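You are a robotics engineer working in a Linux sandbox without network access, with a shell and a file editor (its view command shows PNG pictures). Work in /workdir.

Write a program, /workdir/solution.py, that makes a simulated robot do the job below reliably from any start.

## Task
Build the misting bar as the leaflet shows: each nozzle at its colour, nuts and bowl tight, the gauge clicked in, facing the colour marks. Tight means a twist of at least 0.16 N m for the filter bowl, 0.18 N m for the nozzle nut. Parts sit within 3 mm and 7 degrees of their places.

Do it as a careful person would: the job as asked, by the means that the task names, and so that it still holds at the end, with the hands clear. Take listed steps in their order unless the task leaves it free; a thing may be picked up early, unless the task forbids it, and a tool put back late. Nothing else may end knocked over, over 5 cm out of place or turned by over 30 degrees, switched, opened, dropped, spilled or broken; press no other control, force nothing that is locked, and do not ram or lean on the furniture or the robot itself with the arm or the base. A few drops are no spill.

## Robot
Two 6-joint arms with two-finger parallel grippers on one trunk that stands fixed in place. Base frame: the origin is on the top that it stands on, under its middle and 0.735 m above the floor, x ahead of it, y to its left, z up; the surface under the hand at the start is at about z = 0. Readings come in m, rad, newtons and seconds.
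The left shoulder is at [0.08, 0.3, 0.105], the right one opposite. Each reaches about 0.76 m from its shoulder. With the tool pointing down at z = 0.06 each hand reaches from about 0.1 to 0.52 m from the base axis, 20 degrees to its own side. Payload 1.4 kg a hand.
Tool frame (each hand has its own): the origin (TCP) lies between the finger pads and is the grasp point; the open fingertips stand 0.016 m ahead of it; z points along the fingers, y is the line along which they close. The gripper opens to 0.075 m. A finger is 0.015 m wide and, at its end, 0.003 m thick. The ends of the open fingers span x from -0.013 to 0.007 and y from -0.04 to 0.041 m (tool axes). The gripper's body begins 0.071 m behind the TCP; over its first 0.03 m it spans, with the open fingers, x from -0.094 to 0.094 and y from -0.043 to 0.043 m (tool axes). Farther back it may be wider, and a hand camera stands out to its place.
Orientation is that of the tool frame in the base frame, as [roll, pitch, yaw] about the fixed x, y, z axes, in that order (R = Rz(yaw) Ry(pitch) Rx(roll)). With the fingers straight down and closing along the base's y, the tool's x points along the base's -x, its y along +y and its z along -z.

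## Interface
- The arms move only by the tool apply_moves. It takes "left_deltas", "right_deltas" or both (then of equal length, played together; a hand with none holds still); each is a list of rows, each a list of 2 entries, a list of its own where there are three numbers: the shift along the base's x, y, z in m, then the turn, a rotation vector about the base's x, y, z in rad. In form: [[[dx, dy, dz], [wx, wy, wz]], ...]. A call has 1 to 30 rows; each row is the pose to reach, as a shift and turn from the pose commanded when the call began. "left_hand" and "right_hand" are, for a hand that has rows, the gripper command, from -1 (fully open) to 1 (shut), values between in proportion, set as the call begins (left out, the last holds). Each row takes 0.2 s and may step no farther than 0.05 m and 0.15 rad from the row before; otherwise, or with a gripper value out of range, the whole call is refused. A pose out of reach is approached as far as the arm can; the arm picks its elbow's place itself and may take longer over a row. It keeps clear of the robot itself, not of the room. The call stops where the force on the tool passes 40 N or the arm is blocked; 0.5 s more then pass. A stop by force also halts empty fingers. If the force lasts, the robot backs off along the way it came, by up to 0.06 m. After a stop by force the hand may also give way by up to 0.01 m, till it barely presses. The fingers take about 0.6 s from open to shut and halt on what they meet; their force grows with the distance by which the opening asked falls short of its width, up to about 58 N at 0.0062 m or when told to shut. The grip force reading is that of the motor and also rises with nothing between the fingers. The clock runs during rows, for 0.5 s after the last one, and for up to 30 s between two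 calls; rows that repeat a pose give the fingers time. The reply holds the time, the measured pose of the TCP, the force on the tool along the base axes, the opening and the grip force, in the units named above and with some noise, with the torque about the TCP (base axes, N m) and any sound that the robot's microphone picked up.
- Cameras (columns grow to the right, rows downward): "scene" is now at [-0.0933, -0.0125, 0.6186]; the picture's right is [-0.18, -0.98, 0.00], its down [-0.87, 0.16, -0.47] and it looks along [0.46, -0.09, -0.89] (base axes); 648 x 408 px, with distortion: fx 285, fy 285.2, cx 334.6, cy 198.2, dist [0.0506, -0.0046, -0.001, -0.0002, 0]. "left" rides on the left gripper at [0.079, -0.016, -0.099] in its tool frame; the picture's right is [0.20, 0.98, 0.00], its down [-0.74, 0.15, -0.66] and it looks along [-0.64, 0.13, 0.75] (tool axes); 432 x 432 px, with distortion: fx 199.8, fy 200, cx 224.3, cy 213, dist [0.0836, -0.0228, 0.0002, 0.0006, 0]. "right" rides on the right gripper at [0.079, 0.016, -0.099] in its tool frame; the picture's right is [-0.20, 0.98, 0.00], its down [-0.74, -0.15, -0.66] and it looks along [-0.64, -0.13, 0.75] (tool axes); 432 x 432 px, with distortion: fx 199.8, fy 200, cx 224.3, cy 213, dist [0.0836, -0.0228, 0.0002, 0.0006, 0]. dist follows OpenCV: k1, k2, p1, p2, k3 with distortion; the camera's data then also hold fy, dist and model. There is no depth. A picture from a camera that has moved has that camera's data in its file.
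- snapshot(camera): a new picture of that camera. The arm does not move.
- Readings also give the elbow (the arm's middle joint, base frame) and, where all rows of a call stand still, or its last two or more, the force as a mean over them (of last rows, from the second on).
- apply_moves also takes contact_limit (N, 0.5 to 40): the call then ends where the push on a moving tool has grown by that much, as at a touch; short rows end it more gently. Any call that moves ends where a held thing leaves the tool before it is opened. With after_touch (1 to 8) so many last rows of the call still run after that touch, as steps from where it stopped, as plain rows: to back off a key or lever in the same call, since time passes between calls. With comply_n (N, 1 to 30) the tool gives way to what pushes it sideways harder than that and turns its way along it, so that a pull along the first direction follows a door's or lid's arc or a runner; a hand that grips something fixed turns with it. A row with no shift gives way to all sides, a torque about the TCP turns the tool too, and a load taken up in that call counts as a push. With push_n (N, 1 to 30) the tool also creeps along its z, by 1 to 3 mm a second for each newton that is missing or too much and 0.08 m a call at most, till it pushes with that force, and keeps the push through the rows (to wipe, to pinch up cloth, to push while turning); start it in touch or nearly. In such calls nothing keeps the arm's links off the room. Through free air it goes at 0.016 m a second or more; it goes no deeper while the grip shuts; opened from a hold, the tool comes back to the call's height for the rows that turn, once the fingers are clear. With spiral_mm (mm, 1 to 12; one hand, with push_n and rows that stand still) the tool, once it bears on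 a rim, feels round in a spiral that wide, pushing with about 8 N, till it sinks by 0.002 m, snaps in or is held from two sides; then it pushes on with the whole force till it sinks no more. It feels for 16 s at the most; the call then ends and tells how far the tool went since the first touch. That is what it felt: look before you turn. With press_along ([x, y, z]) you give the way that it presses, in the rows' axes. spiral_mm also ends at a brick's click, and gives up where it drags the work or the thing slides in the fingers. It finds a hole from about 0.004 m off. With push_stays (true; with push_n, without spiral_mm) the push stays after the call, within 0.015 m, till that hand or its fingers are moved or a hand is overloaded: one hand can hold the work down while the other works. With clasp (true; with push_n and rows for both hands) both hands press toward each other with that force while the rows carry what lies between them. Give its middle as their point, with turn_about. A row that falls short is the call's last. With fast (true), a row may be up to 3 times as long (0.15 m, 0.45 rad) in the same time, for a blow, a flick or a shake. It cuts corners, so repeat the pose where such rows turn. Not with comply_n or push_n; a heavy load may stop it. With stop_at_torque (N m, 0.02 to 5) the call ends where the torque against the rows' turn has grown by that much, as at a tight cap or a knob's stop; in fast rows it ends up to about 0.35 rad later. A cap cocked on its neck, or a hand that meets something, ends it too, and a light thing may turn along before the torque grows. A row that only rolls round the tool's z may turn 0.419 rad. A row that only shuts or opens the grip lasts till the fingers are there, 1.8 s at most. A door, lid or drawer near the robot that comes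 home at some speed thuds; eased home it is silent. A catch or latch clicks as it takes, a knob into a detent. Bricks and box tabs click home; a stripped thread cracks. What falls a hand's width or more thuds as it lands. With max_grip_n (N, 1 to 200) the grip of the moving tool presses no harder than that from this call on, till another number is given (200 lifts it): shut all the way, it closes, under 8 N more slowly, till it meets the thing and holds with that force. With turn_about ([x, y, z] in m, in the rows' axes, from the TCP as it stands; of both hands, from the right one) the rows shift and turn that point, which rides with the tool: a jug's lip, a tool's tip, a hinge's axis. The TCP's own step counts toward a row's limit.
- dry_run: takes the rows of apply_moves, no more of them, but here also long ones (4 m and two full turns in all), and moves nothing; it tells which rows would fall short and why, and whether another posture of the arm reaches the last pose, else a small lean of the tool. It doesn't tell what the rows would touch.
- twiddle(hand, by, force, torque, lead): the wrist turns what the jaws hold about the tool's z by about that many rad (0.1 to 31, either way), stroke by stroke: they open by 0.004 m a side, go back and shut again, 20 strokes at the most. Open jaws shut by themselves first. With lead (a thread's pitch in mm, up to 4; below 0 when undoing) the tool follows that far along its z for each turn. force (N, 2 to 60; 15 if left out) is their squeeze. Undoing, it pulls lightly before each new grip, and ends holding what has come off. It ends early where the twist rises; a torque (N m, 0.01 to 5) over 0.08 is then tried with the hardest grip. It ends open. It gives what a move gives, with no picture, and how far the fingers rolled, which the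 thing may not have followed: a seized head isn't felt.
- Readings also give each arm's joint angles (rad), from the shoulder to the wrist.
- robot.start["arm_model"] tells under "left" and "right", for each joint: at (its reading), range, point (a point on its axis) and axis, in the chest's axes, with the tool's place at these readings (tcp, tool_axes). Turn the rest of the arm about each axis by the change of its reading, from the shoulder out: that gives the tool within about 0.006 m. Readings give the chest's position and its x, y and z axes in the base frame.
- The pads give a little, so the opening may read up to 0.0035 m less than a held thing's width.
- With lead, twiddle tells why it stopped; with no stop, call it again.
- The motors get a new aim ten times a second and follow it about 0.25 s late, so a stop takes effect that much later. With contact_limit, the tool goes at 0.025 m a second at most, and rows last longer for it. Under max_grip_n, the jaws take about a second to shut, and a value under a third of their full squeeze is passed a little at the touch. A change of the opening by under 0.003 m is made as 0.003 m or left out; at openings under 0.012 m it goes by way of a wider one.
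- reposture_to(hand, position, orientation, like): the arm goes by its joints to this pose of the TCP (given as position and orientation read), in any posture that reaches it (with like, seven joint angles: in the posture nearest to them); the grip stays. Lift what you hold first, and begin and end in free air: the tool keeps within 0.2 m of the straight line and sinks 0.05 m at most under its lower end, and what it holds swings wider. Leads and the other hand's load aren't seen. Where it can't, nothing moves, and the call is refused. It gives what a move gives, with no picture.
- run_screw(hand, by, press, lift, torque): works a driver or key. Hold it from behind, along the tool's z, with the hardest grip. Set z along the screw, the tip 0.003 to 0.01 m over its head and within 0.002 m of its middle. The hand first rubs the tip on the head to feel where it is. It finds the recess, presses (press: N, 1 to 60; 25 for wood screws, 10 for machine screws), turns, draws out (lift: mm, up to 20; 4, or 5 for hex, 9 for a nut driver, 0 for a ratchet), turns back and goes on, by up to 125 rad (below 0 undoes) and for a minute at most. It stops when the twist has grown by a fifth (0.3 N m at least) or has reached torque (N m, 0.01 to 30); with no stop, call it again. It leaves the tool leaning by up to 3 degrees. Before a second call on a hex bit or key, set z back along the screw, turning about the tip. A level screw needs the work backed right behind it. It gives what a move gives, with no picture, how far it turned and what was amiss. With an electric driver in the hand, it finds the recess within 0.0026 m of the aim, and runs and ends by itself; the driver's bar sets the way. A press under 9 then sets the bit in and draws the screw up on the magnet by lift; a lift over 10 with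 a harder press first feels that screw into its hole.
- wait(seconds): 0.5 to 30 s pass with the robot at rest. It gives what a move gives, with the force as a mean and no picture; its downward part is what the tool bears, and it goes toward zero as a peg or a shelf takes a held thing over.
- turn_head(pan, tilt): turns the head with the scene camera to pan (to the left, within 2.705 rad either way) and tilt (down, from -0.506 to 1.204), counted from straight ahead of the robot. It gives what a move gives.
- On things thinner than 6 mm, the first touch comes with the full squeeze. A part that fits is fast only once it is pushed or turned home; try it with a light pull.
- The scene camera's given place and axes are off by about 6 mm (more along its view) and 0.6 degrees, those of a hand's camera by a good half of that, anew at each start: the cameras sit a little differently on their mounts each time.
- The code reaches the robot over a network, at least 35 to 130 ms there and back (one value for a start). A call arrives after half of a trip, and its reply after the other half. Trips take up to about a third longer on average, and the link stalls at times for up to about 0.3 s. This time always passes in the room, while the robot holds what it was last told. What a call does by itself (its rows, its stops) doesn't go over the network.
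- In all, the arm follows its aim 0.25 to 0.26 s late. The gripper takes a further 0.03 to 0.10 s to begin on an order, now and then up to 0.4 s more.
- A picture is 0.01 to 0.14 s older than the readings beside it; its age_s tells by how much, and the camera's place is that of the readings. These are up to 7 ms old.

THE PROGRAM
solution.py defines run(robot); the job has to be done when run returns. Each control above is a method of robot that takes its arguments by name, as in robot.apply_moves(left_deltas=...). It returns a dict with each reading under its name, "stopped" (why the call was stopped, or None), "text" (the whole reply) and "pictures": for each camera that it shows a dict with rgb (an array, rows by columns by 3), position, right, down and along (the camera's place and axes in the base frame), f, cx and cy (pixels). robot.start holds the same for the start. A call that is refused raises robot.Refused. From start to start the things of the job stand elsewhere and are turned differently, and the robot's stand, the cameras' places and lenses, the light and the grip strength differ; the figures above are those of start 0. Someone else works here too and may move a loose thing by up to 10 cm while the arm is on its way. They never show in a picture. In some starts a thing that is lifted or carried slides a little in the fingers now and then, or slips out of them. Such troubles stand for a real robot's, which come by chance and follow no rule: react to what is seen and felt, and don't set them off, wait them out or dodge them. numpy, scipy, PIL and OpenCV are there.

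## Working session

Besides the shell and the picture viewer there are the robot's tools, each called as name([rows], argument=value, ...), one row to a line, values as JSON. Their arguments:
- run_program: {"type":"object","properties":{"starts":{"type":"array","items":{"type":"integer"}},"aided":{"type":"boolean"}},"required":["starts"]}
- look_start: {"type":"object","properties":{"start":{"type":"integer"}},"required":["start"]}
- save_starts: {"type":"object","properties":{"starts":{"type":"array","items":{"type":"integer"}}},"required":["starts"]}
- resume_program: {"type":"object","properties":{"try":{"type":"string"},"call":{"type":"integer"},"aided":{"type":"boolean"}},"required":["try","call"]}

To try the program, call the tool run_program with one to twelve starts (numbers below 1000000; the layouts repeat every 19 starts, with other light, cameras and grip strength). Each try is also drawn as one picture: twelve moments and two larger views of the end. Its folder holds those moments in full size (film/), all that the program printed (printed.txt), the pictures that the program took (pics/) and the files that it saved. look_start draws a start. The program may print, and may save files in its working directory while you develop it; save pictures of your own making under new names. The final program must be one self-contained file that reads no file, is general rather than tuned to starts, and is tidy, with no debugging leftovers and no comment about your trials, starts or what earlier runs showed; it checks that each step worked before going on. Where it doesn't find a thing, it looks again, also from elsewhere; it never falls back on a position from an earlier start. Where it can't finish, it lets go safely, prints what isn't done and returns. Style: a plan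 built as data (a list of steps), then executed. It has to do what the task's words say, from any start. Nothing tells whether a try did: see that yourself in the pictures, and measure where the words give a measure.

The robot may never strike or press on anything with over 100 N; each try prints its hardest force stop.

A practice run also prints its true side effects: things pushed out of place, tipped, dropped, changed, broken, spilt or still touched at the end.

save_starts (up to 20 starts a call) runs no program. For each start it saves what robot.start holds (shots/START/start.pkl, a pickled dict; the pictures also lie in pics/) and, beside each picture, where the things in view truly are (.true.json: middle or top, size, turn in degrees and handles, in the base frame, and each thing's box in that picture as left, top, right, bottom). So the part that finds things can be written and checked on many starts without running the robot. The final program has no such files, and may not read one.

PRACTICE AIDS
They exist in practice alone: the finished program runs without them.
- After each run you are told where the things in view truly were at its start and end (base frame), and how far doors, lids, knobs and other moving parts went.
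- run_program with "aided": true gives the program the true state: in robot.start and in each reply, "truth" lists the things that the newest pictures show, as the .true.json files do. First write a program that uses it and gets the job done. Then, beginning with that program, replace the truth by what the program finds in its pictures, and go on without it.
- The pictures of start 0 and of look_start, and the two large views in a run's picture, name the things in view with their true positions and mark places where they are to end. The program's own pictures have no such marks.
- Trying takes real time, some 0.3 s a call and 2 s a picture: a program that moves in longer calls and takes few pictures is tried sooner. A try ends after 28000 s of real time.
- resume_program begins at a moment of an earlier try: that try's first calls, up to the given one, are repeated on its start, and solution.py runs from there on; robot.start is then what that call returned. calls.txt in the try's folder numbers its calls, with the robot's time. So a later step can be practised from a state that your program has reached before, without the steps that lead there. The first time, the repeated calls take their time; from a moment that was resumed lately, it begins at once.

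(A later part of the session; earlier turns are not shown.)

```bash
cd /workdir && cat src/m9_scout.py src/ma_hands.py src/devtrace.py dev/exp_handle.py dev/tl.py dev/ld.py dev/mock2.py dev/mock.py
```

```text
from m8_bench import *  # dev

# ---------------------------------------------------------------- moving about and looking for things

class Scout:
    """Takes the hands from place to place and to where their cameras show what is needed."""

    def __init__(self, robot):
        self.robot = robot
        self.arms = [Arm(robot, hand) for hand in SIDE]
        self.bench, self.planner = Bench(robot, self.arms), Planner(self.arms)
        self.lookouts = {arm: self.postures(arm.hand) for arm in self.arms}
        S.bench = self.bench  # dev

    def postures(self, hand, count=5000):
        """A stock of postures with the hand above everything on the bench."""
        swing, reach, height, tilt, lean, roll = self.planner.random.uniform(
            (-1.5, 0.1, 0.11, -0.3, -0.4, -1.9), (1.6, 0.56, 0.24, 0.9, 0.4, 1.9), (count, 6)).T
        facing = about(Z, SIDE[hand] * swing)
        place = shoulder(hand) * [1, 1, 0] + facing[:, :, 0] * reach[:, None] + np.outer(height, Z)
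        q = inverse(hand, Pose(place, facing @ about(Y, -tilt) @ about(X, lean) @ about(Z, roll) @ DOWN))
        return q[joint_room(q) > 0.12]

    def rest_posture(self, arm):
        return np.array([-0.35, -0.35, 1.75, 1.0, np.pi / 2, 0.0])

    def load(self, arm):
        return arm.in_hand(arm.part.model.points[::2]) if arm.part else None

    def travel(self, arm, goal, width=None, pace=0.9):
        """Takes the arm to these joint angles by a clear way, after sending the other arm aside if need be."""
        if not arm.aim_known:
            arm.anchor()
        opening = arm.width if width is None else max(width, arm.width)
        for aside in (False, True):
            for other in self.arms:
                if other is not arm and (aside or self.planner.apart(arm, goal[None], other)[0] < 0.04):
                    self.park(other)
            route = self.planner.route(arm, goal, opening, self.bench.terrain(), self.load(arm))
            if route is not None:
                stopped = arm.follow(route, pace, width=width)
                if stopped:
                    raise Setback(f"the {arm.hand} arm was stopped: {stopped}")
                return
        raise Setback(f"no clear way for the {arm.hand} arm")

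    def park(self, arm):
        goal = self.rest_posture(arm)
        if abs(arm.q - goal).max() > 0.1:
            if not arm.aim_known:
                arm.anchor()
            route = self.planner.route(arm, goal, arm.width, self.bench.terrain(), self.load(arm))
            if route is None or arm.follow(route):
                raise Setback(f"the {arm.hand} arm cannot get out of the way")

    def look_from_best(self, arm, worth, margin=0.015):
        """Takes a picture from the clear lookout that is worth most, less the way there."""
        q = self.lookouts[arm]
        score = worth - 0.06 * worth.max() * abs(q - arm.q).max(1)
        order = np.argsort(-score)[:150]
        room = self.planner.room(arm, q[order], arm.OPEN, self.bench.terrain(), others=False)
        order = order[(room > margin) & (worth[order] > 0)]
        if not len(order):
            return None
        self.travel(arm, q[order[0]], arm.OPEN)
        return self.bench.look(arm)

    def find_bar(self):
        found = find_bar(self.bench.overview(self.robot.start["pictures"]["scene"]))
        for pan, tilt in ((0, 1.1), (0.4, 1.0), (-0.4, 1.0), (0, 0.8)):
            if found:
                break
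            for arm in self.arms:
                arm.anchor(self.rest_posture(arm))
            self.robot.turn_head(pan=pan, tilt=tilt)
            found = find_bar(self.bench.overview())
        if not found:
            raise Setback("the bar is not in sight")
        self.bench.lay_out(*found)
        log("bar", mm(found[0].pose.p), rotvec(found[0].pose.R) / DEG, found[1])  # dev

    def survey(self):
        """Calibrates each arm on the bar, then looks over the whole bench for the parts."""
        bench = self.bench
        along_bar = bench.bar.pose(np.array([(x, y, 50) for x in (-35, 10) for y in range(-190, 190, 30)]) * MM)
        ground = bench.board.pose(np.array([(x, y, 15) for x in range(-250, 190, 30) for y in range(-480, 470, 30)]) * MM)
        ground = ground[bench.terrain().under(ground) < 0.03]
        views, unseen = [], np.ones(len(ground))
        for arm in self.arms:
            q = self.lookouts[arm]
            cameras, height = arm.rig.camera(q), forward(arm.hand, q).p[:, 2]
            of_bar, of_ground = (bench.sharpness(arm, cameras, points).astype(np.float32) for points in (along_bar, ground))
            own = np.clip(0.6 + 4 * SIDE[arm.hand] * ground[:, 1], 0, 1)
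            taken, novelty = [], np.ones(len(q))
            for count in range(14):
                if len(arm.sightings) < 5:
                    worth = of_bar.mean(1) * novelty * (height > (0.125 if arm.sightings else 0.17))
                else:
                    worth = of_ground @ (unseen * own) * novelty
                    if worth.max() < 4:
                        break
                view = self.look_from_best(arm, worth, 0.016)
                if view:
                    taken.append(view)
                    bench.calibrate(arm, [view], 32 if len(arm.sightings) < 3 else 12)
                    novelty *= 1 - 0.9 * np.exp(-(((q - view.links) / [0.6, 0.8, 0.8, 0.6, 0.5, 1.2]) ** 2).sum(1))
                    unseen *= 1 - bench.sharpness(arm, view.pose[None], ground)[0]
            bench.calibrate(arm, taken)
            if len(arm.sightings) < 4:
                raise Setback(f"the {arm.hand} arm could not be calibrated")
            log("rig", arm.rig.x[:6] / DEG, mm(arm.rig.x[6:12]), arm.rig.x[12:15] / DEG, mm(arm.rig.x[15:18]))  # dev
            views += taken
        bench.discover(views)
        log("missing", [k.name for k in bench.missing()])  # dev
from m9_scout import *  # dev

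# ---------------------------------------------------------------- taking and putting parts

FOOT = np.zeros(3)
PAD = np.array([0.001, 0, 0.01])


class Handler(Scout):
    """Picks parts up, checks how they sit in the fingers, and puts them down or into holes."""

    def recheck(self, part, view):
        """Brings a loose part's pose up to date from a close view. Returns whether it is still where it was."""
        bench, before = self.bench, part.pose
        world = bench.world(part)
        bench.finder.appraise(part, [view], world)
        shot(view, [part], f"recheck {part.sure:.2f}", part.middle)  # dev
        compare(f"recheck {part.sure:.2f}", part)  # dev
        if part.sure < 1:
            again = bench.finder.identify([part.kind], before(part.model.centre), [view], world, 0.02)
            if again is None:
                bench.parts.remove(part)
                raise Setback(f"the {part.kind.name} is not where it was")
            part.pose, part.sure = again.pose, again.sure
            compare(f"again {part.sure:.2f}", part)  # dev
        return (norm(part.middle - before(part.model.centre)) < 0.008
                and angle_between(part.pose.axis, before.axis) < 15 * DEG)

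    def raised(self, arm, tool, lift, more):
        """Joint angles of the tool lifted straight up, and then swung up some more."""
        q = arm.rig.joints(tool.shifted(lift * Z))
        return q - np.eye(6)[1] * more / norm((tool.p - shoulder(arm.hand))[:2])

    def pick(self, arm, part, tool, width, force=15):
        """Takes the part with the tool at this pose, as corrected by a last look, and lifts it."""
        opening, before = min(width + 0.014, arm.OPEN), part.pose
        self.travel(arm, self.raised(arm, tool, 0.025, 0.015), opening)
        if not self.recheck(part, self.bench.look(arm)):
            raise Setback(f"the {part.kind.name} has moved")
        grip_point = before.inv(tool(PAD))[2] * Z
        turn = turn_onto(before.axis, part.pose.axis) if part.kind.round else part.pose.R @ before.R.T
        tool = tool.turned(turn, before(grip_point)).shifted(part.pose(grip_point) - before(grip_point))
        above = tool.shifted(0.025 * Z)
        if arm.follow(np.vstack([arm.rig.joints(above), arm.line(above, tool.shifted(0.005 * Z))]), 0.25):
            raise Setback("the hand met something on its way down")
        arm.trim(PAD, tool(PAD), 0.0009, 4)
        arm.sink_to(tool(PAD)[2], PAD)
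        log("pick at", mm(arm.tool(PAD) - tool(PAD)), rotvec(arm.tool.R @ tool.R.T) / DEG)  # dev
        arm.grip(0, 4, max_grip_n=force)
        log("gripped", arm.width, width)  # dev
        if not -0.0045 < arm.width - width < 0.003:
            arm.grip(opening)
            arm.glide(above)
            raise Setback(f"the fingers missed the {part.kind.name}")
        held = arm.tool.inv @ part.pose
        held = held.turned(turn_onto(held.axis, unit(held.axis * [1, 0, 1])), held(grip_point))
        arm.part, arm.in_hand = part, held.shifted(-Y * held(grip_point)[1])
        self.bench.parts.remove(part)
        arm.follow(np.vstack([arm.line(arm.tool, above), self.raised(arm, tool, 0.025, 0.01)]), 0.3)
        self.gauge_hold(arm, self.bench.look(arm))

    def gauge_hold(self, arm, view, sigmas=(0.002, 0.0004, 0.001, 0.015, 0.1, 0.02)):
        """Measures how the part sits between the fingers."""
        part, tool = arm.part, arm.tool
        part.pose = anchor = tool @ arm.in_hand
        prior = prior_about(tool(PAD), part.pose.p, sigmas, tool.R)
        fit = fit_body(part, [view], self.bench.world(), prior, (6, 4, 3, 2, 2), anchor, 1.5)
        shot(view, [part], f"held {fit.quality:.2f} {fit.count}", part.middle)  # dev
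        change = (tool.inv @ part.pose).minus(arm.in_hand)  # dev
        log("held %.2f" % fit.quality, fit.count, mm(change[:3]), (change[3:] / DEG).round(1), "w", arm.width)  # dev
        compare("  ", part)  # dev
        if fit.quality > 0.35:
            arm.in_hand = tool.inv @ part.pose
        return fit.quality > 0.35

    def sight_bar(self, view, parts=()):
        """The bar's pose as this view has it, which takes out what is left of the arm's errors."""
        bench = self.bench
        bar = Body(bench.bar.model, bench.bar.pose)
        world = [b for b in bench.world() if b is not bench.bar] + list(parts)
        prior = prior_about(view.arm.tool.p, bar.pose.p, (0.002, 0.002, 0.001, 0.003, 0.003, 0.005), np.eye(3))
        fit = fit_body(bar, [view], world, prior, (6, 4, 3, 2), gap=3.0)
        point = bench.bar.pose.inv(view.arm.tool.p)  # dev
        log("bar %.2f" % fit.quality, fit.count, mm(bar.pose(point) - bench.bar.pose(point)), rotvec(bar.pose.R @ bench.bar.pose.R.T) / DEG)  # dev
        return bar

    def let_go(self, arm, pose=None, gap=0.009):
        part = arm.part
        part.pose = pose or arm.tool @ arm.in_hand
        arm.grip(min(arm.width + gap, arm.OPEN))
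        arm.part = arm.in_hand = None
        self.bench.parts.append(part)
        return part

    def back_off(self, arm, rise):
        arm.swing(rise, PAD, 0.012)

    def enter(self, arm, seat, mouth, clear=0.0035, depth=0.0025, tries=5):
        """Lowers the held part's foot through the mouth of a hole. seat and mouth are in the bar's frame."""
        bench = self.bench
        station = Station(bench.bar.pose @ seat, lift=mouth[2] - seat.p[2] + clear, mouth=mouth, gap=0.004)
        tool = self.planner.put_pose(arm, Station(station.pose.shifted(0.006 * Z), station.lift - 0.006, mouth=mouth, gap=0.004), bench.terrain())
        if tool is None:
            raise Setback("no way to put it")
        hover = tool.shifted((station.lift - 0.006) * Z)
        self.travel(arm, self.raised(arm, hover, 0, 0.012))
        arm.follow(arm.rig.joints(hover), 0.2)
        for attempt in range(tries):
            view = bench.look(arm)
            self.gauge_hold(arm, view, (0.001, 0.0003, 0.001, 0.01, 0.04, 0.02))
            bar = self.sight_bar(view, [arm.part])
            shot(view, [arm.part, bar], "hover", bar.pose(mouth), 0.03, 256)  # dev
            foot, target = arm.in_hand.p, bar.pose(mouth)
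            log("hover", mm(arm.tool(foot) - target), "tip %.1f" % ((arm.part.tip) / DEG))  # dev
            arm.trim(foot, target, 0.00035)
            arm.swing(target[2] - depth - 0.002 - arm.tool(foot)[2], foot, 0.002)
            log("down", mm(arm.tool(foot) - target), arm.force, arm.lean)  # dev
            view = bench.look(arm)  # dev
            self.gauge_hold(arm, view, (0.001, 0.0003, 0.001, 0.01, 0.04, 0.02))  # dev
            shot(view, [arm.part, self.sight_bar(view, [arm.part])], "down", bar.pose(mouth), 0.03, 256)  # dev
            if arm.tool(arm.in_hand.p)[2] < target[2] - depth:
                return bar.pose
            arm.swing(target[2] + clear - arm.tool(foot)[2], foot)
        raise Setback("it does not go in")
# development only: logging, overlays, truth comparison
import pickle,time,os,sys,copy
from m2_vision import *
np.set_printoptions(precision=3,suppress=True,linewidth=220)
class S: tiles=[]; views=[]; truth={}; clock=0; f=None; t0=time.time(); page=0; offset=np.zeros(3); calls=0; on=False; verbose=False
def log(*a):
    if not S.on: return
    if S.f is None: S.f=open('log.txt','w')
    print(f'[{S.calls} {S.clock:.0f}s c{time.process_time():.0f}]',*a,file=S.f,flush=True)
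def mm(x): return (np.asarray(x)*1e3).round(1)
def draw(v,items,crop,size):
    im=np.clip(v.image,0,255).astype(np.uint8); x,y,r=[int(round(a)) for a in crop]; x=min(max(x,0),im.shape[1]-1); y=min(max(y,0),im.shape[0]-1)
    im=cv2.copyMakeBorder(im,r,r,r,r,0)[y:y+2*r,x:x+2*r]; o=np.array([x-r,y-r]); scale=size/(2*r); im=cv2.resize(im,(size,size),interpolation=cv2.INTER_CUBIC)
    for uv,c in items:
        for u in uv: cv2.circle(im,tuple(int(x) for x in np.round(np.clip(((u-o+.5)*scale-.5),-9e3,9e3)*8)),5,c,-1,cv2.LINE_AA,3)
    return im
def shot(v,bodies,label,centre=None,radius=.04,size=256):
    if not S.on: return
    crop=(216,216,216) if centre is None else (*v.pixel(centre),min(radius*v.focal[0]/max((centre-v.pose.p)@v.pose.axis,.05),216))
    im=draw(v,[(v.pixel(b.pose(v.outline(b,list(bodies),3.).points)),c) for b,c in zip(bodies,[(255,0,255)]+[(0,255,255)]*20)],crop,size)[::-1,::-1].copy()
    for col,w in (((0,0,0),3),((255,255,0),1)): cv2.putText(im,f'{S.calls} {label}',(3,13),0,.42,col,w,cv2.LINE_AA)
    os.makedirs('tiles',exist_ok=True); cv2.imwrite(f'tiles/{S.page:04d}_{S.calls:04d}_{label.split()[0]}.jpg',im[:,:,::-1],[1,92]); S.page+=1
def keep(v):
    if not S.on: return
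    os.makedirs('views',exist_ok=True); w=copy.copy(v); w.arm=None; w.hand=v.arm.hand; w.width=v.arm.width; w.image=None; w.raw=S.raw; w.gains=(v.image.sum((0,1))/S.raw.sum((0,1),dtype=np.float64)); w.truth=dict(S.seen); w.x=v.arm.rig.x.copy(); w.mount=v.arm.rig.mount
    w.state=[(p.kind.name,p.pose,p.placed) for p in S.bench.parts]; w.bar=S.bench.bar.pose; w.board=S.bench.board.pose; w.held=(v.arm.part.kind.name,v.arm.in_hand) if v.arm.part else None; w.offset=S.offset
    pickle.dump(w,open(f'views/{S.calls:04d}.pkl','wb'))
NAME={'thimble strainer':'strainer','nozzle nut':'nut','filter screen':'screen','filter bowl':'bowl','pressure gauge':'gauge'}
RED=[(376,-8),(376,-58),(326,-58),(326,42),(376,42),(376,-58),(326,242),(376,-108),(376,-8),(376,-108),(376,-108),(376,-108),(376,-8),(376,192),(376,-8),(376,42),(376,-58),(376,-108),(376,-108)]
def to_true(): return Pose(np.r_[RED[int(os.getcwd().split('start')[-1].split('_')[0])%19],0]*1e-3)@S.bench.board.pose.inv
def compare(tag,part,pose=None):
    if not S.on: return
    pose=to_true()@(pose or part.pose); m=pose(part.model.centre); T=[t for t in list(S.seen.values())+list(S.truth.values()) if NAME.get(t['name'],t['name'].replace('mist ',''))==part.kind.name]
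    t=min(T,key=lambda t:norm(np.array(t['centre'])-m)+(0 if t in S.seen.values() else .03)) if T else None
    log(tag,part.kind.name,mm(m),'tip %.0f'%(angle_between(pose.axis,Z)/DEG),*(('| err',mm(m-t['centre']),'tilt',t['tilt'],'yaw',t['yaw'],'true',mm(t['centre'])) if t else ()))
class Spy:
    def __init__(s,robot):
        s.robot=robot; s.start=robot.start; s.Refused=robot.Refused; S.on=True; S.seen={}; s.take(robot.start)
    def take(s,r):
        S.clock=r.get('clock',S.clock)
        if r.get('pictures'):
            S.raw=list(r['pictures'].values())[0]['rgb']; T=r.get('truth') or []
            S.seen={i:t for i,t in enumerate(T)}
            for t in T: S.truth[t['name'],round(t['centre'][0],2),round(t['centre'][1],2)]=t
    def __getattr__(s,n):
        def f(**k):
            r=getattr(s.robot,n)(**k); S.calls+=1; s.take(r); S.last=r
            extra=[l for l in r.get('text','').split('\n') if 'reach' in l or l and l.split(':')[0] not in r and not l.startswith(('left_','right_'))]
            if r.get('stopped') or (extra and n!='snapshot'): log('  <'+n+'>',r.get('stopped'),' / '.join(extra)[:400])
            return r
        return f
import os; os.environ['OMP_NUM_THREADS']='1'
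import sys; sys.path.insert(0,'/workdir/src')
from ma_hands import *
import traceback
def do(s,kind,y,seat_z,mouth_z,final,clear=.0035,force=15):
    b=s.bench; seat=Pose(np.array([0,y,seat_z])*MM); mouth=np.array([0,y,mouth_z])*MM
    goal=Station(b.bar.pose@seat.shifted(.006*Z),lift=mouth[2]-seat.p[2]+clear-.006,tilt=(10 if kind in(NUT,BOWL) else 60)*DEG,mouth=mouth,gap=.004)
    part=min((p for p in b.parts if p.kind is kind and not p.placed),key=lambda p:norm(p.middle-goal.pose.p)+p.tip)
    log('=====',kind.name,y)
    leg=s.planner.first_leg(kind,Station(part.pose),goal,[],b.terrain(part))
    arm,g,tool,_=leg; G=grasps_of(kind); log(arm.hand,'tilt',G.tilt[g]/DEG,'style',G.style[g],arm.rig.joints(tool))
    s.pick(arm,part,tool,G.width[g],force)
    bar=s.enter(arm,seat,mouth,clear)
    foot=arm.in_hand.p
    left=arm.sink_to(bar(seat.p)[2]+final,foot); log('sunk',mm(left),mm(arm.tool(foot)-bar(seat.p)),arm.force,arm.lean)
    v=b.look(arm); s.gauge_hold(arm,v)
    return arm,seat
def done(s,arm,seat):
    b=s.bench
    part=s.let_go(arm,b.bar.pose@seat); part.placed=True; s.back_off(arm,.03); v=b.look(arm)
    f=fit_body(part,[v],b.world(),stiffness([.001,.001,.005,.05,.05,.01]),(8,6,4,3,2)); shot(v,[part],'after %.2f'%f.quality,part.middle); compare('after',part); log(mm(b.bar.pose.inv(part.pose.p)))
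    part.pose=b.bar.pose@Pose([0,seat.p[1],part.pose.p[2]])
    return part
def nut(s,y):
    b=s.bench
    arm,seat=do(s,NUT,y,90,110.3,0,.004)
    foot=arm.in_hand.p; v=b.look(arm); bar=s.sight_bar(v,[arm.part]); t=bar.pose(np.array([0,y,82])*MM)
    arm.trim(foot,t,.0004)
    for k in range(6):
        arm.swing(-.004,foot,.002); log('nut down',mm(arm.tool(foot)-bar.pose(np.array([0,y,0])*MM)),arm.force,arm.lean)
        if arm.lean[1]>=1 and (arm.aim-arm.q)[1]>.032: break
    v=b.look(arm); s.gauge_hold(arm,v)
    for k in range(5):
        r=arm.note(s.robot.twiddle(hand=arm.hand,by=3.2,force=15,torque=.25,lead=1.5)); arm.aim=arm.q; arm.aim_known=False
        log('twiddle',mm(arm.tool(foot)-bar.pose(np.array([0,y,0])*MM)),arm.q,arm.force,arm.moment,arm.width)
        v=b.look(arm); p=Part(NUT.model,Pose(bar.pose(np.array([0,y,74])*MM)),kind=NUT)
        f=fit_body(p,[v],b.world(),stiffness([.0005,.0005,.005,.02,.02,.01]),(8,6,4,3,2)); shot(v,[p],'tw %.2f'%f.quality,p.middle); compare('tw',p)
    arm.part=None; arm.grip(.04); s.back_off(arm,.04); b.parts.append(p); p.placed=True
def run(robot):
    cv2.setNumThreads(1)
    s=Handler(Spy(robot)); s.find_bar(); s.survey()
    for job in [(SCREEN,FILTER_Y,62,79,0),(STRAINER,PORT_Y[3],62.5,79,.004),(NOZZLES['blue'],PORT_Y[3],79.5,83.2,0),PORT_Y[3],(STRAINER,PORT_Y[0],62.5,79,.004),(NOZZLES['red'],PORT_Y[0],79.5,83.2,0)]:
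        try:
            if isinstance(job,tuple): done(s,*do(s,*job))
            else: nut(s,job)
        except Exception:
            log(traceback.format_exc()[-700:]); print(traceback.format_exc()[-100:])
            if any(a.part for a in s.arms): return
# contact sheet of tiles: tl.py RUN [pattern] [first] [count] [cols]
import sys,glob,cv2,numpy as np,re
a=sys.argv[1:]+[None]*5
F=[f for r in a[0].split(',') for f in sorted(glob.glob(f'/workdir/runs/*{r}/tiles/*.jpg')) if re.search(a[1] or '',f.split('/')[-1])]
n0=int(a[2] or 0); print(len(F)); F=F[n0:][:int(a[3] or 24)]; c=int(a[4] or 6)
T=[cv2.imread(f) for f in F]; T+=[T[0]*0]*(-len(T)%c)
cv2.imwrite('/workdir/pics/v.png',np.vstack([np.hstack(T[i:i+c]) for i in range(0,len(T),c)]))
# load saved views of a run
import os; os.environ['OMP_NUM_THREADS']='1'
import sys,glob,pickle,re
sys.path.insert(0,'/workdir/src')
from m8_bench import *
import devtrace
from dv import tile,sheet,ov
from dv import draw as drawv
KINDS={k.name:k for k in KIT}
def name(t): return NAME.get(t['name'],t['name'].replace('mist ',''))
def load(run,lo=0,hi=1e9,final=False):
    V=[]
    for f in sorted(glob.glob(f'/workdir/runs/*{run}/views/*.pkl')):
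        n=int(f[-8:-4])
        if not lo<=n<=hi: continue
        v=pickle.load(open(f,'rb')); v.image=v.raw.astype(np.float32)*v.gains.astype(np.float32); v.n=n; V.append(v)
    s=int(run.split('start')[-1].split('_')[0])
    for v in V: v.to_world=v.board@Pose(np.r_[RED[s%19],0]*1e-3).inv
    if final:
        for v in V:
            w=[u for u in V if u.hand==v.hand][-1]; r=Rig(v.hand,v.mount); r.x=w.x; v.pose=r.camera(v.links); v.robot[0].pose=r.tool(v.links)
    return V
def bench(v,parts=False):
    b=Bench.__new__(Bench); b.arms=[]; b.parts=[]; b.fixtures=[Body(stand_model(),Pose())]; b._terrain=None,None
    b.lay_out(Body(bar_model(),v.board),MARKS); b.bar.pose=v.bar
    if parts: b.parts=[Part(KINDS[n].model,p,kind=KINDS[n],placed=pl) for n,p,pl in v.state]
    return b
def truths(V):
    T={}
    for v in V:
        for t in v.truth.values():
            if name(t) in KINDS: T[name(t),round(t['centre'][0],2),round(t['centre'][1],2)]=(KINDS[name(t)],v.to_world(np.array(t['centre'])),t)
    return list(T.values())
# replay the survey of an earlier run for the state, then run kinematically with stale pictures (catches crashes only)
from ld import *
import runpy,types
exec(open('/workdir/dev/mock.py').read().split('n=int(sys.argv')[0].replace('from kin import *','from kin import pose,Rot,ik,rv,lg,margin'))
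run=sys.argv[1]; n=int(run.split('start')[-1]); V=load(run,final=True,hi=62); d=f'/tmp/mock_start{n}'; os.makedirs(d,exist_ok=True); os.chdir(d)
import m9_scout
def survey(s):
    for a in s.arms: a.rig.x=[v for v in V if v.hand==a.hand][-1].x
    f=f'/tmp/parts_{run}.pkl'
    if not os.path.exists(f): s.bench.discover(V); pickle.dump([(p.kind.name,p.pose) for p in s.bench.parts],open(f,'wb'))
    s.bench.parts=[Part(KINDS[k].model,p,kind=KINDS[k]) for k,p in pickle.load(open(f,'rb'))]
m9_scout.Scout.survey=survey
import ma_hands as H
H.Handler.recheck=lambda s,p,v:True
og=Arm.grip
op=H.Handler.pick
def pick(s,arm,part,tool,width,*a,**k): arm.want=width; return op(s,arm,part,tool,width,*a,**k)
H.Handler.pick=pick
Arm.grip=lambda s,w,*a,**k:og(s,max(w,getattr(s,'want',0)),*a,**k)
Arm.LAG=Arm.LAG*1e-3; Arm.PLAY=Arm.PLAY*0
runpy.run_path('/workdir/solution.py')['run'](Mock(n)); print('mock ok')
import sys,os,pickle,runpy
sys.path.insert(0,'/workdir/dev')
from kin import *
class Mock:
    class Refused(Exception): pass
    def __init__(s,n):
        s.start=pickle.load(open(f'/workdir/shots/{n}/start.pkl','rb')); s.r=dict(s.start); s.c={h:pose(s.r,h) for h in SIDE}
    def out(s):
        for h,(p,R) in s.c.items():
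            s.r[h+'_position']=list(p); s.r[h+'_orientation']=list(Rot.from_matrix(R).as_euler('xyz')); s.r[h+'_joint angles']=list(np.insert(ik(h,p,R),2,0))
        return dict(s.r)
    def apply_moves(s,**k):
        for h in SIDE:
            rows=k.get(h+'_deltas')
            if not rows: continue
            assert 1<=len(rows)<=30
            p0,R0=s.c[h]; f=3 if k.get('fast') else 1
            for d,w in rows:
                p,R=p0+d,rv(w)@R0
                assert np.linalg.norm(p-s.c[h][0])<=.05*f and np.linalg.norm(lg(R@s.c[h][1].T))<=.15*f,'step'
                assert margin(h,p,R)>0,'reach'
                s.c[h]=(p,R)
            if h+'_hand' in k: s.r[h+'_width']=(1-k[h+'_hand'])*.0375
        return s.out()
    def reposture_to(s,hand,position,orientation,like=None):
        s.c[hand]=(np.array(position),Rot.from_euler('xyz',orientation).as_matrix()); return s.out()
    def snapshot(s,camera): return dict(pictures=s.start['pictures'])
    def __getattr__(s,n): return lambda **k:s.out()
n=int(sys.argv[1]); d=f'/tmp/mock_start{n}'; os.makedirs(d,exist_ok=True); os.chdir(d)
runpy.run_path('/workdir/solution.py')['run'](Mock(n)); print('mock ok')
```

View /workdir/start0/pics/000_scene.png

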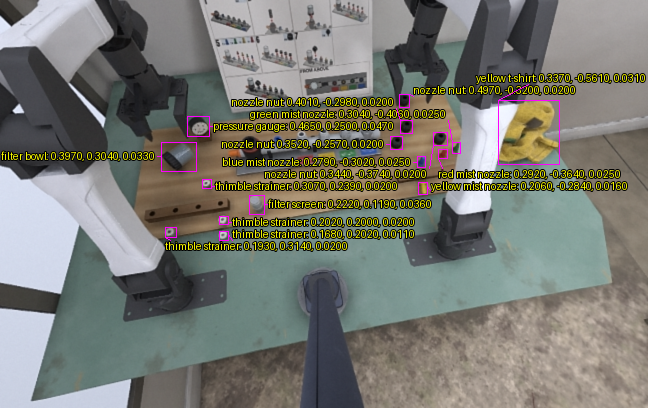

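```bash
cd /workdir && ls runs; cat solution.py; grep -v "^\[.*cal \|found" runs/009_start0/log.txt | cut -c1-260 | head -120
```

```text
002_start0
003_start0
004_start0
004_start1
004_start2
004_start3
005_start0
005_start3
006_start0
006_start3
007_start0
007_start3
008_start0
008_start1
008_start6
009_start0
009_start4
009_start7
009_start9
010_start15
010_start4
import os; os.environ['OMP_NUM_THREADS']='1'
import sys; sys.path.insert(0,'/workdir/src')
from ma_hands import *
def run(robot):
    N=int(os.getcwd().split('start')[-1]); rng=np.random.default_rng(N); h='right'
    R=Spy(robot); arm=Arm(R,h); pl=Planner([arm]); out=[]
    def post(r,z,tilt,roll,sw=.2):
        F=about(Z,sw); return inverse(h,Pose(shoulder(h)*[1,1,0]+F[:,0]*r+z*Z,F@about(Y,-tilt*DEG)@about(Z,roll*DEG)@DOWN))
    arm.anchor(post(.3,.14,10,0))
    D=[]
    while len(D)<45:
        q=post(rng.uniform(.05,.2),rng.uniform(.1,.2),rng.uniform(-35,25),rng.uniform(-115,115),rng.uniform(0,.4))
        if joint_room(q)<.03: continue
        c,r=balls(h,q); own=(norm(c[7:,None]-c[None,:3],axis=-1)-r[7:,None]-r[:3]).min()
        if not -.035<own<.04: continue
        a,b=forward(h,arm.aim),forward(h,q); d=b.minus(a)
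        t=robot.dry_run(right_deltas=[[d[:3].tolist(),d[3:].tolist()]])['text']; D.append((q,own,t))
    prof={'p1':np.linspace(1.7,.6,10),'p2':np.linspace(1.5,.6,6),'p3':np.linspace(2,.4,16),'p4':np.linspace(1.6,.6,5),'p5':np.linspace(1.3,.5,8)}
    for P in (post(.3,.13,3,10),post(.43,.135,20,-30)):
        for name,A in prof.items():
            w=A*(-1.)**np.arange(len(A))
            if name=='p2': w=np.repeat(w,2)
            for k in range(2):
                arm.follow(P+rng.uniform(-.1,.1,6)*[1,0,0,1,1,1]-np.eye(6)[1]*.1); arm.follow(P,.3); out.append(('f',arm.aim,arm.q,P))
                for j in range(3):
                    q0=arm.q; goal=q0+rng.uniform(-1,1,6)*[0,0,0,1,1,1]*(.01,.004,.004)[j]
                    arm.send(goal+np.r_[w,0][:,None]*arm.LAG*[0,0,0,1,1,1]); out.append((name,arm.aim,arm.q,q0))
                q0=arm.q; a=arm.aim.copy(); 
                A2=np.tile(a,(4,1)); A2[:,1]=q0[1]+.012+np.array([.006,.012,.016,.018]); arm.send(A2); out.append(('s',arm.aim,arm.q,q0))
                q0=arm.q; arm.send(arm.aim+np.eye(6)[1]*np.array([[.005],[.009],[.011]])); out.append(('s2',arm.aim,arm.q,q0))
    pickle.dump((out,D),open('dither.pkl','wb'))
[0 0s c1] bar [375.5 -16.6  -0. ] [ 0.    -0.    -0.153] ('red', 'yellow', 'green', 'blue')
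[28 59s c10] rig [ 0.868 -0.391 -1.106 -0.122  2.541 -1.5  ] [  0.5 -11.9   0.1   0.8   0.2  -4.4] [-0.297  0.063 -0.012] [-0.4  0.3 -1.4]
[52 111s c17] rig [-0.789 -0.267 -1.119  3.259 -1.863  1.205] [12.5 -9.  -3.1  1.8 -0.7 -3.7] [0.093 0.019 0.025] [-0.9  0.  -2.6]
[52 111s c26] missing []
[52 111s c26] ===== screen 128.1
[52 111s c26] left tilt -14.999999999999998 style 1 [ 0.824 -0.143  2.23   0.809  1.571  0.161]
[54 125s c26] recheck 1.45 screen [224.  117.6  35.4] tip 1 | err [ 2.  -1.4 -0.6] tilt 0 yaw -11.0 true [222. 119.  36.]
[57 129s c26]   trim [ 0.9 -2.4] [3, 5] [-0.5 -0.9] [5] [-0.3 -0.1]
[58 130s c26] pick at [ 0.  -0.6 -0.9] [0.416 0.924 2.442]
[59 132s c26] gripped 0.0222 0.022600000000000002
[61 134s c26] held 0.55 113 [-1.9  0.2  0.2] [-0.2 -3.1  0.1] w 0.0222
[61 134s c26]    screen [223.4 117.6  69.9] tip 7 | err [ 2.4 -1.4 -0.1] tilt 3 yaw -14.0 true [221. 119.  70.]
[64 138s c27] held 0.81 82 [-0.3 -0.1  0.6] [ 0.2 -2.1 -0.1] w 0.0222
[64 138s c27]    screen [374.6 120.9 107.6] tip 2 | err [ 1.6 -0.1 -2.4] tilt 4 yaw -2.0 true [373. 121. 110.]
[64 138s c27] bar 0.81 780 [-0.2 -0.5 -0.4] [ 0.044  0.007 -0.095]
[64 138s c27] hover [-0.5  0.9  2.6] tip 1.8
[72 144s c27]   trim [ 0.6 -1. ] [3, 5] [-0.6 -0.1] [5] [-1.2  0.4] [3, 5] [-1.2  0.8] [3] [ 0.4 -0.3] [5] [ 0.9 -0.5] [3] [ 0.8 -0.6] [3, 5] [-0.9  0.5] [3] [-1.3  0.5]
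[73 146s c27] down [ 0.9 -0.6 -2. ] [-2.8  3.5 -1. ] [ 0.773  0.984 -0.425  0.699  0.564  1.   ]
[74 146s c27] held 0.61 59 [ 0.5 -0.1 -0.1] [ 0.1  0.4 -0.1] w 0.0222
[74 146s c27]    screen [375.3 119.2 103.1] tip 1 | err [ 1.3 -0.8 -2.9] tilt 5 yaw -1.0 true [374. 120. 106.]
[74 146s c27] bar 0.79 767 [-0.1 -0.6 -0.4] [ 0.058  0.014 -0.097]
[76 147s c27] held 0.72 73 [-0.1 -0.  -0.1] [ 0.1 -0.1 -0. ] w 0.0222
[76 147s c27]    screen [374.8 120.  105. ] tip 1 | err [ 0.8  0.  -2. ] tilt 5 yaw -1.0 true [374. 120. 107.]
[76 147s c27] bar 0.79 759 [ 0.1 -0.3  0.1] [ 0.015 -0.007 -0.09 ]
[76 147s c27] hover [-1.  -0.1 -0.5] tip 0.9
[77 148s c27]   trim [1.  0.1] [3, 5] [0.2 0.2]
[78 150s c27] down [ 0.9 -0.7 -3.1] [-4.1  2.9 -1.7] [ 0.682  1.    -0.421 -0.491  0.494 -0.763]
[79 150s c27] held 0.62 60 [ 0.2 -0.1 -0.1] [ 0.2  0.1 -0.1] w 0.0222
[79 150s c27]    screen [376.2 119.5 102.1] tip 1 | err [ 1.2 -0.5 -2.9] tilt 5 yaw -1.0 true [375. 120. 105.]
[79 150s c27] bar 0.78 774 [-0.2 -0.6 -0.5] [ 0.006  0.009 -0.053]
[82 153s c27] sunk 4.4 [ 0.6 -1.   4.4] [-4.9  2.9  4.3] [ 0.562  1.    -0.551 -0.141  0.463 -0.633]
[83 153s c28] held 0.61 69 [ 2.1 -0.1 -0.3] [ 0.1  2.1 -0. ] w 0.0222
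[83 153s c28]    screen [375.6 119.2  93. ] tip 3 | err [-0.4  0.2 -3. ] tilt 6 yaw -2.0 true [376. 119.  96.]
[86 156s c28] after screen [375.4 120.4  90.7] tip 1 | err [ 0.4  0.4 -4.3] tilt 0 yaw -1.0 true [375. 120.  95.]
[86 156s c28] [ -0.3 128.2  64.2]
[86 156s c28] ===== strainer -168
[86 156s c28] right tilt -25.0 style 1 [1.333 0.755 1.126 0.761 1.627 0.035]
[89 164s c28] recheck 0.53 strainer [202.3 199.7  19.3] tip 0 | err [ 0.3 -0.3 -0.7] tilt 0 yaw 98.0 true [202. 200.  20.]
[89 164s c28] again 1.53 strainer [204.7 204.1  19.4] tip 1 | err [ 2.7  4.1 -0.6] tilt 0 yaw 98.0 true [202. 200.  20.]
[93 168s c28]   trim [0.3 1.7] [3, 5] [0.4 1.1] [3] [-0.4 -0.9] [3, 5] [ 0.  -0.7]
[95 170s c28] pick at [-0.4 -0.7  0.5] [-0.214  0.47  -0.104]
[96 172s c28] gripped 0.0162 0.0178
[98 174s c28] held 0.22 117 [ 0.5 -0.1  0.6] [-0.  -3.6  0. ] w 0.0162
[98 174s c28]    strainer [207.2 202.1  43.4] tip 5 | err [ 2.2  2.1 -0.6] tilt 0 yaw 95.0 true [205. 200.  44.]
[101 179s c28] held 0.21 80 [ 0.5 -0.1  0.3] [ 0.   0.  -0.1] w 0.0162
[101 179s c28]    strainer [ 375.6 -176.4   89.4] tip 0 | err [ 3.6  1.6 -4.6] tilt 1 yaw 47.0 true [ 372. -178.   94.]
[101 179s c29] bar 0.86 794 [ 0.3  0.2 -0.7] [ 0.144 -0.04   0.002]
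[101 179s c29] hover [-0.5 -0.5  1.1] tip 0.2
[109 185s c29]   trim [0.6 0.5] [3, 5] [0.2 0.7] [3, 5] [-1.2  0.1] [3, 5] [-0.9 -0.8] [3, 5] [-1.  -0.7] [3, 5] [0.8 0.6] [3, 5] [1.4 0.5] [3] [-0.9 -0.6] [3, 5] [-1.3 -0.7]
[110 187s c29] down [ 0.5  0.4 -4.5] [-5.1 -1.4 -2.5] [-0.769  0.739 -1.     1.    -0.688 -0.818]
[111 187s c29] held 0.19 71 [0.5 0.  0.4] [ 0.  -0.2 -0. ] w 0.0162
[111 187s c29]    strainer [ 377.1 -176.2   83.1] tip 1 | err [ 4.1  1.8 -5.9] tilt 2 yaw 46.0 true [ 373. -178.   89.]
[111 187s c29] bar 0.84 798 [ 0.2  0.1 -0.8] [ 0.116 -0.038 -0.017]
[114 190s c29] sunk 2.2 [1.9 1.5 6.2] [-3.4 -1.3  1.1] [-0.516  1.    -0.393  0.858 -0.277 -0.692]
[115 190s c29] held 0.16 68 [0.7 0.  0.3] [ 0.  -0.5 -0. ] w 0.0162
[115 190s c29]    strainer [ 378.3 -175.1   77.4] tip 2 | err [ 3.3  1.9 -5.6] tilt 3 yaw 46.0 true [ 375. -177.   83.]
[118 193s c29] after strainer [ 376.4 -176.4   72.6] tip 1 | err [ 1.4 -0.4 -1.4] tilt 0 yaw 46.0 true [ 375. -176.   74.]
[118 193s c29] [   0.2 -168.4   62.2]
[118 193s c29] ===== blue nozzle -168
[118 193s c29] right tilt -10.0 style 1 [ 0.014 -0.18   2.342  0.76   1.605 -0.055]
[120 196s c29] recheck 1.27 blue nozzle [ 280.5 -301.8   24.3] tip 1 | err [ 1.5  0.2 -0.7] tilt 0 yaw -166.0 true [ 279. -302.   25.]
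[122 198s c29]   trim [2.6 0.5] [3, 5] [-0.1  0.7]
[123 199s c29] pick at [-0.9 -0.2 -2.8] [ 0.188  1.314 -0.675]
[124 201s c29] gripped 0.0168 0.0117
[126 204s c29] Traceback (most recent call last):
  File "solution.py", line 44, in run
    if isinstance(job,tuple): done(s,*do(s,*job))
                                      ~~^^^^^^^^
  File "solution.py", line 12, in do
    s.pick(arm,part,tool,G.width[g],force)
    ~~~~~~^^^^^^^^^^^^^^^^^^^^^^^^^^^^^^^^
  File "/workdir/src/ma_hands.py", line 54, in pick
    raise Setback(f"the fingers missed the {part.kind.name}")
m6_arm.Setback: the fingers missed the blue nozzle

[126 204s c29] ===== nut -168
[126 204s c30] right tilt -10.0 style 1 [0.162 0.104 2.085 0.722 1.652 0.214]
[128 206s c30] recheck 1.82 nut [ 353.5 -256.4   19. ] tip 0 | err [ 1.5  0.6 -1. ] tilt 0 yaw 88.0 true [ 352. -257.   20.]
[131 209s c30]   trim [ 3.4 -0.5] [3, 5] [ 0.6 -0.9] [3, 5] [-0.6  0.1]
[132 210s c30] pick at [ 0.5 -0.1 -1.3] [-0.232  0.576  2.631]
[133 213s c30] gripped 0.0282 0.0285
[135 214s c30] held 0.89 131 [-0.1 -0.2 -1. ] [-0.1  0.4  0. ] w 0.0282
[135 214s c30]    nut [ 352.7 -255.9   55.4] tip 2 | err [1.7 0.1 0.4] tilt 2 yaw 85.0 true [ 351. -256.   55.]
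[138 218s c30] held 0.84 98 [ 0.2 -0.  -0.1] [ 0.   0.3 -0. ] w 0.0282
[138 218s c30]    nut [ 374.9 -177.1  124.4] tip 0 | err [ 1.9  0.9 -0.6] tilt 1 yaw 110.0 true [ 373. -178.  125.]
[138 218s c30] bar 0.82 714 [ 0.4  0.6 -0.6] [ 0.08  -0.031  0.184]
[138 218s c30] hover [-1.6 -1.8  4.3] tip 0.5
[146 225s c30]   trim [1.4 1.7] [3, 5] [0.7 1.3] [3, 5] [-1.7 -0.4] [3, 5] [-1.7 -1. ] [3, 5] [1.7 0.5] [3, 5] [ 0.4 -0.1] [3, 5] [-0.1 -0.4] [5] [-0.5 -0.1] [3, 5] [-1.2 -1.3]
[147 227s c30] down [ 1.   1.  -3.7] [-2.3 -1.2 -0.3] [ 0.907  1.    -0.717  0.753  0.813  0.721]
[148 227s c30] held 0.85 105 [-0. -0. -0.] [-0.  -0.1 -0. ] w 0.0282
[148 227s c30]    nut [ 377.6 -174.6  115.9] tip 2 | err [ 1.6  0.4 -0.1] tilt 1 yaw 109.0 true [ 376. -175.  116.]
[148 227s c30] bar 0.82 706 [ 0.6  0.5 -0.9] [ 0.096 -0.032  0.13 ]
[149 229s c31] sunk 0.3 [0.7 1.1 0.3] [-3.4 -1.8 -0.7] [ 0.683  1.    -0.946  0.945  0.678  0.59 ]
[150 229s c31] held 0.87 126 [ 0.1  0.  -0.3] [ 0.1 -0.4 -0. ] w 0.0282
[150 229s c31]    nut [ 377.6 -174.1  100.2] tip 4 | err [1.6 0.9 0.2] tilt 4 yaw 109.0 true [ 376. -175.  100.]
[151 229s c31] bar 0.82 696 [ 0.8  0.8 -0.7] [ 0.086 -0.031  0.149]
[153 231s c31]   trim [ 0.  -0.6] [5] [ 0.3 -0.5] [5] [-0.  0.]
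[154 232s c31] nut down [ 0.  -0.7 85. ] [-4.6 -3.4 -2.5] [ 0.633  0.874 -0.808  0.704  0.599 -0.662]
[155 234s c31] nut down [-1.  -0.8 80.3] [-5.5 -4.2 -2.1] [ 0.577  0.572 -0.575  0.266  0.63  -0.625]
[156 235s c31] nut down [-0.3 -0.6 78.5] [-5.5 -2.5 -0.8] [ 0.814  1.    -0.639  0.529  0.83  -0.648]
[157 236s c31] nut down [-1.2 -0.4 76. ] [-3.6 -2.3 -1. ] [ 0.619  1.    -0.531  0.272  0.856 -0.541]
[158 238s c31] nut down [-1.4 -0.2 75.8] [-3.2 -2.5  3. ] [ 0.561  1.     0.187 -0.539  0.866 -0.57 ]
[159 239s c31] nut down [-1.2 -0.1 75.6] [-4.4 -2.1  4.8] [ 0.54   1.     0.553 -0.9    0.883 -0.447]
[160 239s c31] held 0.62 133 [-0.5  0.  -0.2] [-0.2 -5.8  0. ] w 0.0285
[160 239s c31]    nut [ 376.2 -175.2   85. ] tip 2 | err [ 1.2  0.8 -1. ] tilt 0 yaw 111.0 true [ 375. -176.   86.]
[161 273s c31]   <twiddle> the arm has no room for the strokes 
[161 273s c31] twiddle [-0.6  5.6 65.1] [0.295 0.206 1.761 1.131 1.625 1.715] [4.3 2.4 0.4] [-0.03 -0.06  0.08] 0.0282
[162 273s c31] tw nut [ 377.6 -175.3   86.5] tip 1 | err [2.6 0.7 1.5] tilt 0 yaw -1.0 true [ 375. -176.   85.]
[163 335s c31] twiddle [ 2.5  7.1 34. ] [0.307 0.184 1.916 0.987 1.617 2.044] [-0.5  0.9  2.8] [-0.02  0.07  0.05] 0.0747
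[164 335s c31] tw nut [ 378.5 -175.7   85.1] tip 1 | err [3.5 0.3 0.1] tilt 0 yaw -2.0 true [ 375. -176.   85.]
[165 365s c31]   <twiddle> the arm has no room for the strokes 
[165 365s c31] twiddle [ 2.9  5.8 25. ] [0.302 0.22  1.908 0.989 1.617 2.042] [5.7 2.2 0. ] [-0.08  0.07  0.16] 0.033
[166 365s c31] tw nut [ 376.7 -175.2   84.8] tip 0 | err [ 1.7  0.8 -0.2] tilt 0 yaw -2.0 true [ 375. -176.   85.]
[167 429s c32] twiddle [ 6.3  7.6 24.4] [0.291 0.216 1.921 0.96  1.591 2.043] [-0.6  0.   1.1] [0.   0.04 0.06] 0.075
[168 429s c32] tw nut [ 376.9 -175.2   84.1] tip 0 | err [ 0.9  0.8 -0.9] tilt 0 yaw -2.0 true [ 376. -176.   85.]
[169 460s c32]   <twiddle> the arm has no room for the strokes 
[169 460s c32] twiddle [ 3.3 12.8 21.4] [0.292 0.234 1.916 0.963 1.564 2.02 ] [4.6 1.  1.4] [0.12 0.16 0.31] 0.033
[170 460s c32] tw nut [ 376.8 -175.2   84.4] tip 0 | err [ 0.8  0.8 -0.6] tilt 0 yaw -2.0 true [ 376. -176.   85.]
[172 464s c32] ===== strainer 0
[172 464s c32] left tilt -20.0 style 1 [ 0.227 -0.168  2.338  0.629  1.574  0.138]
```

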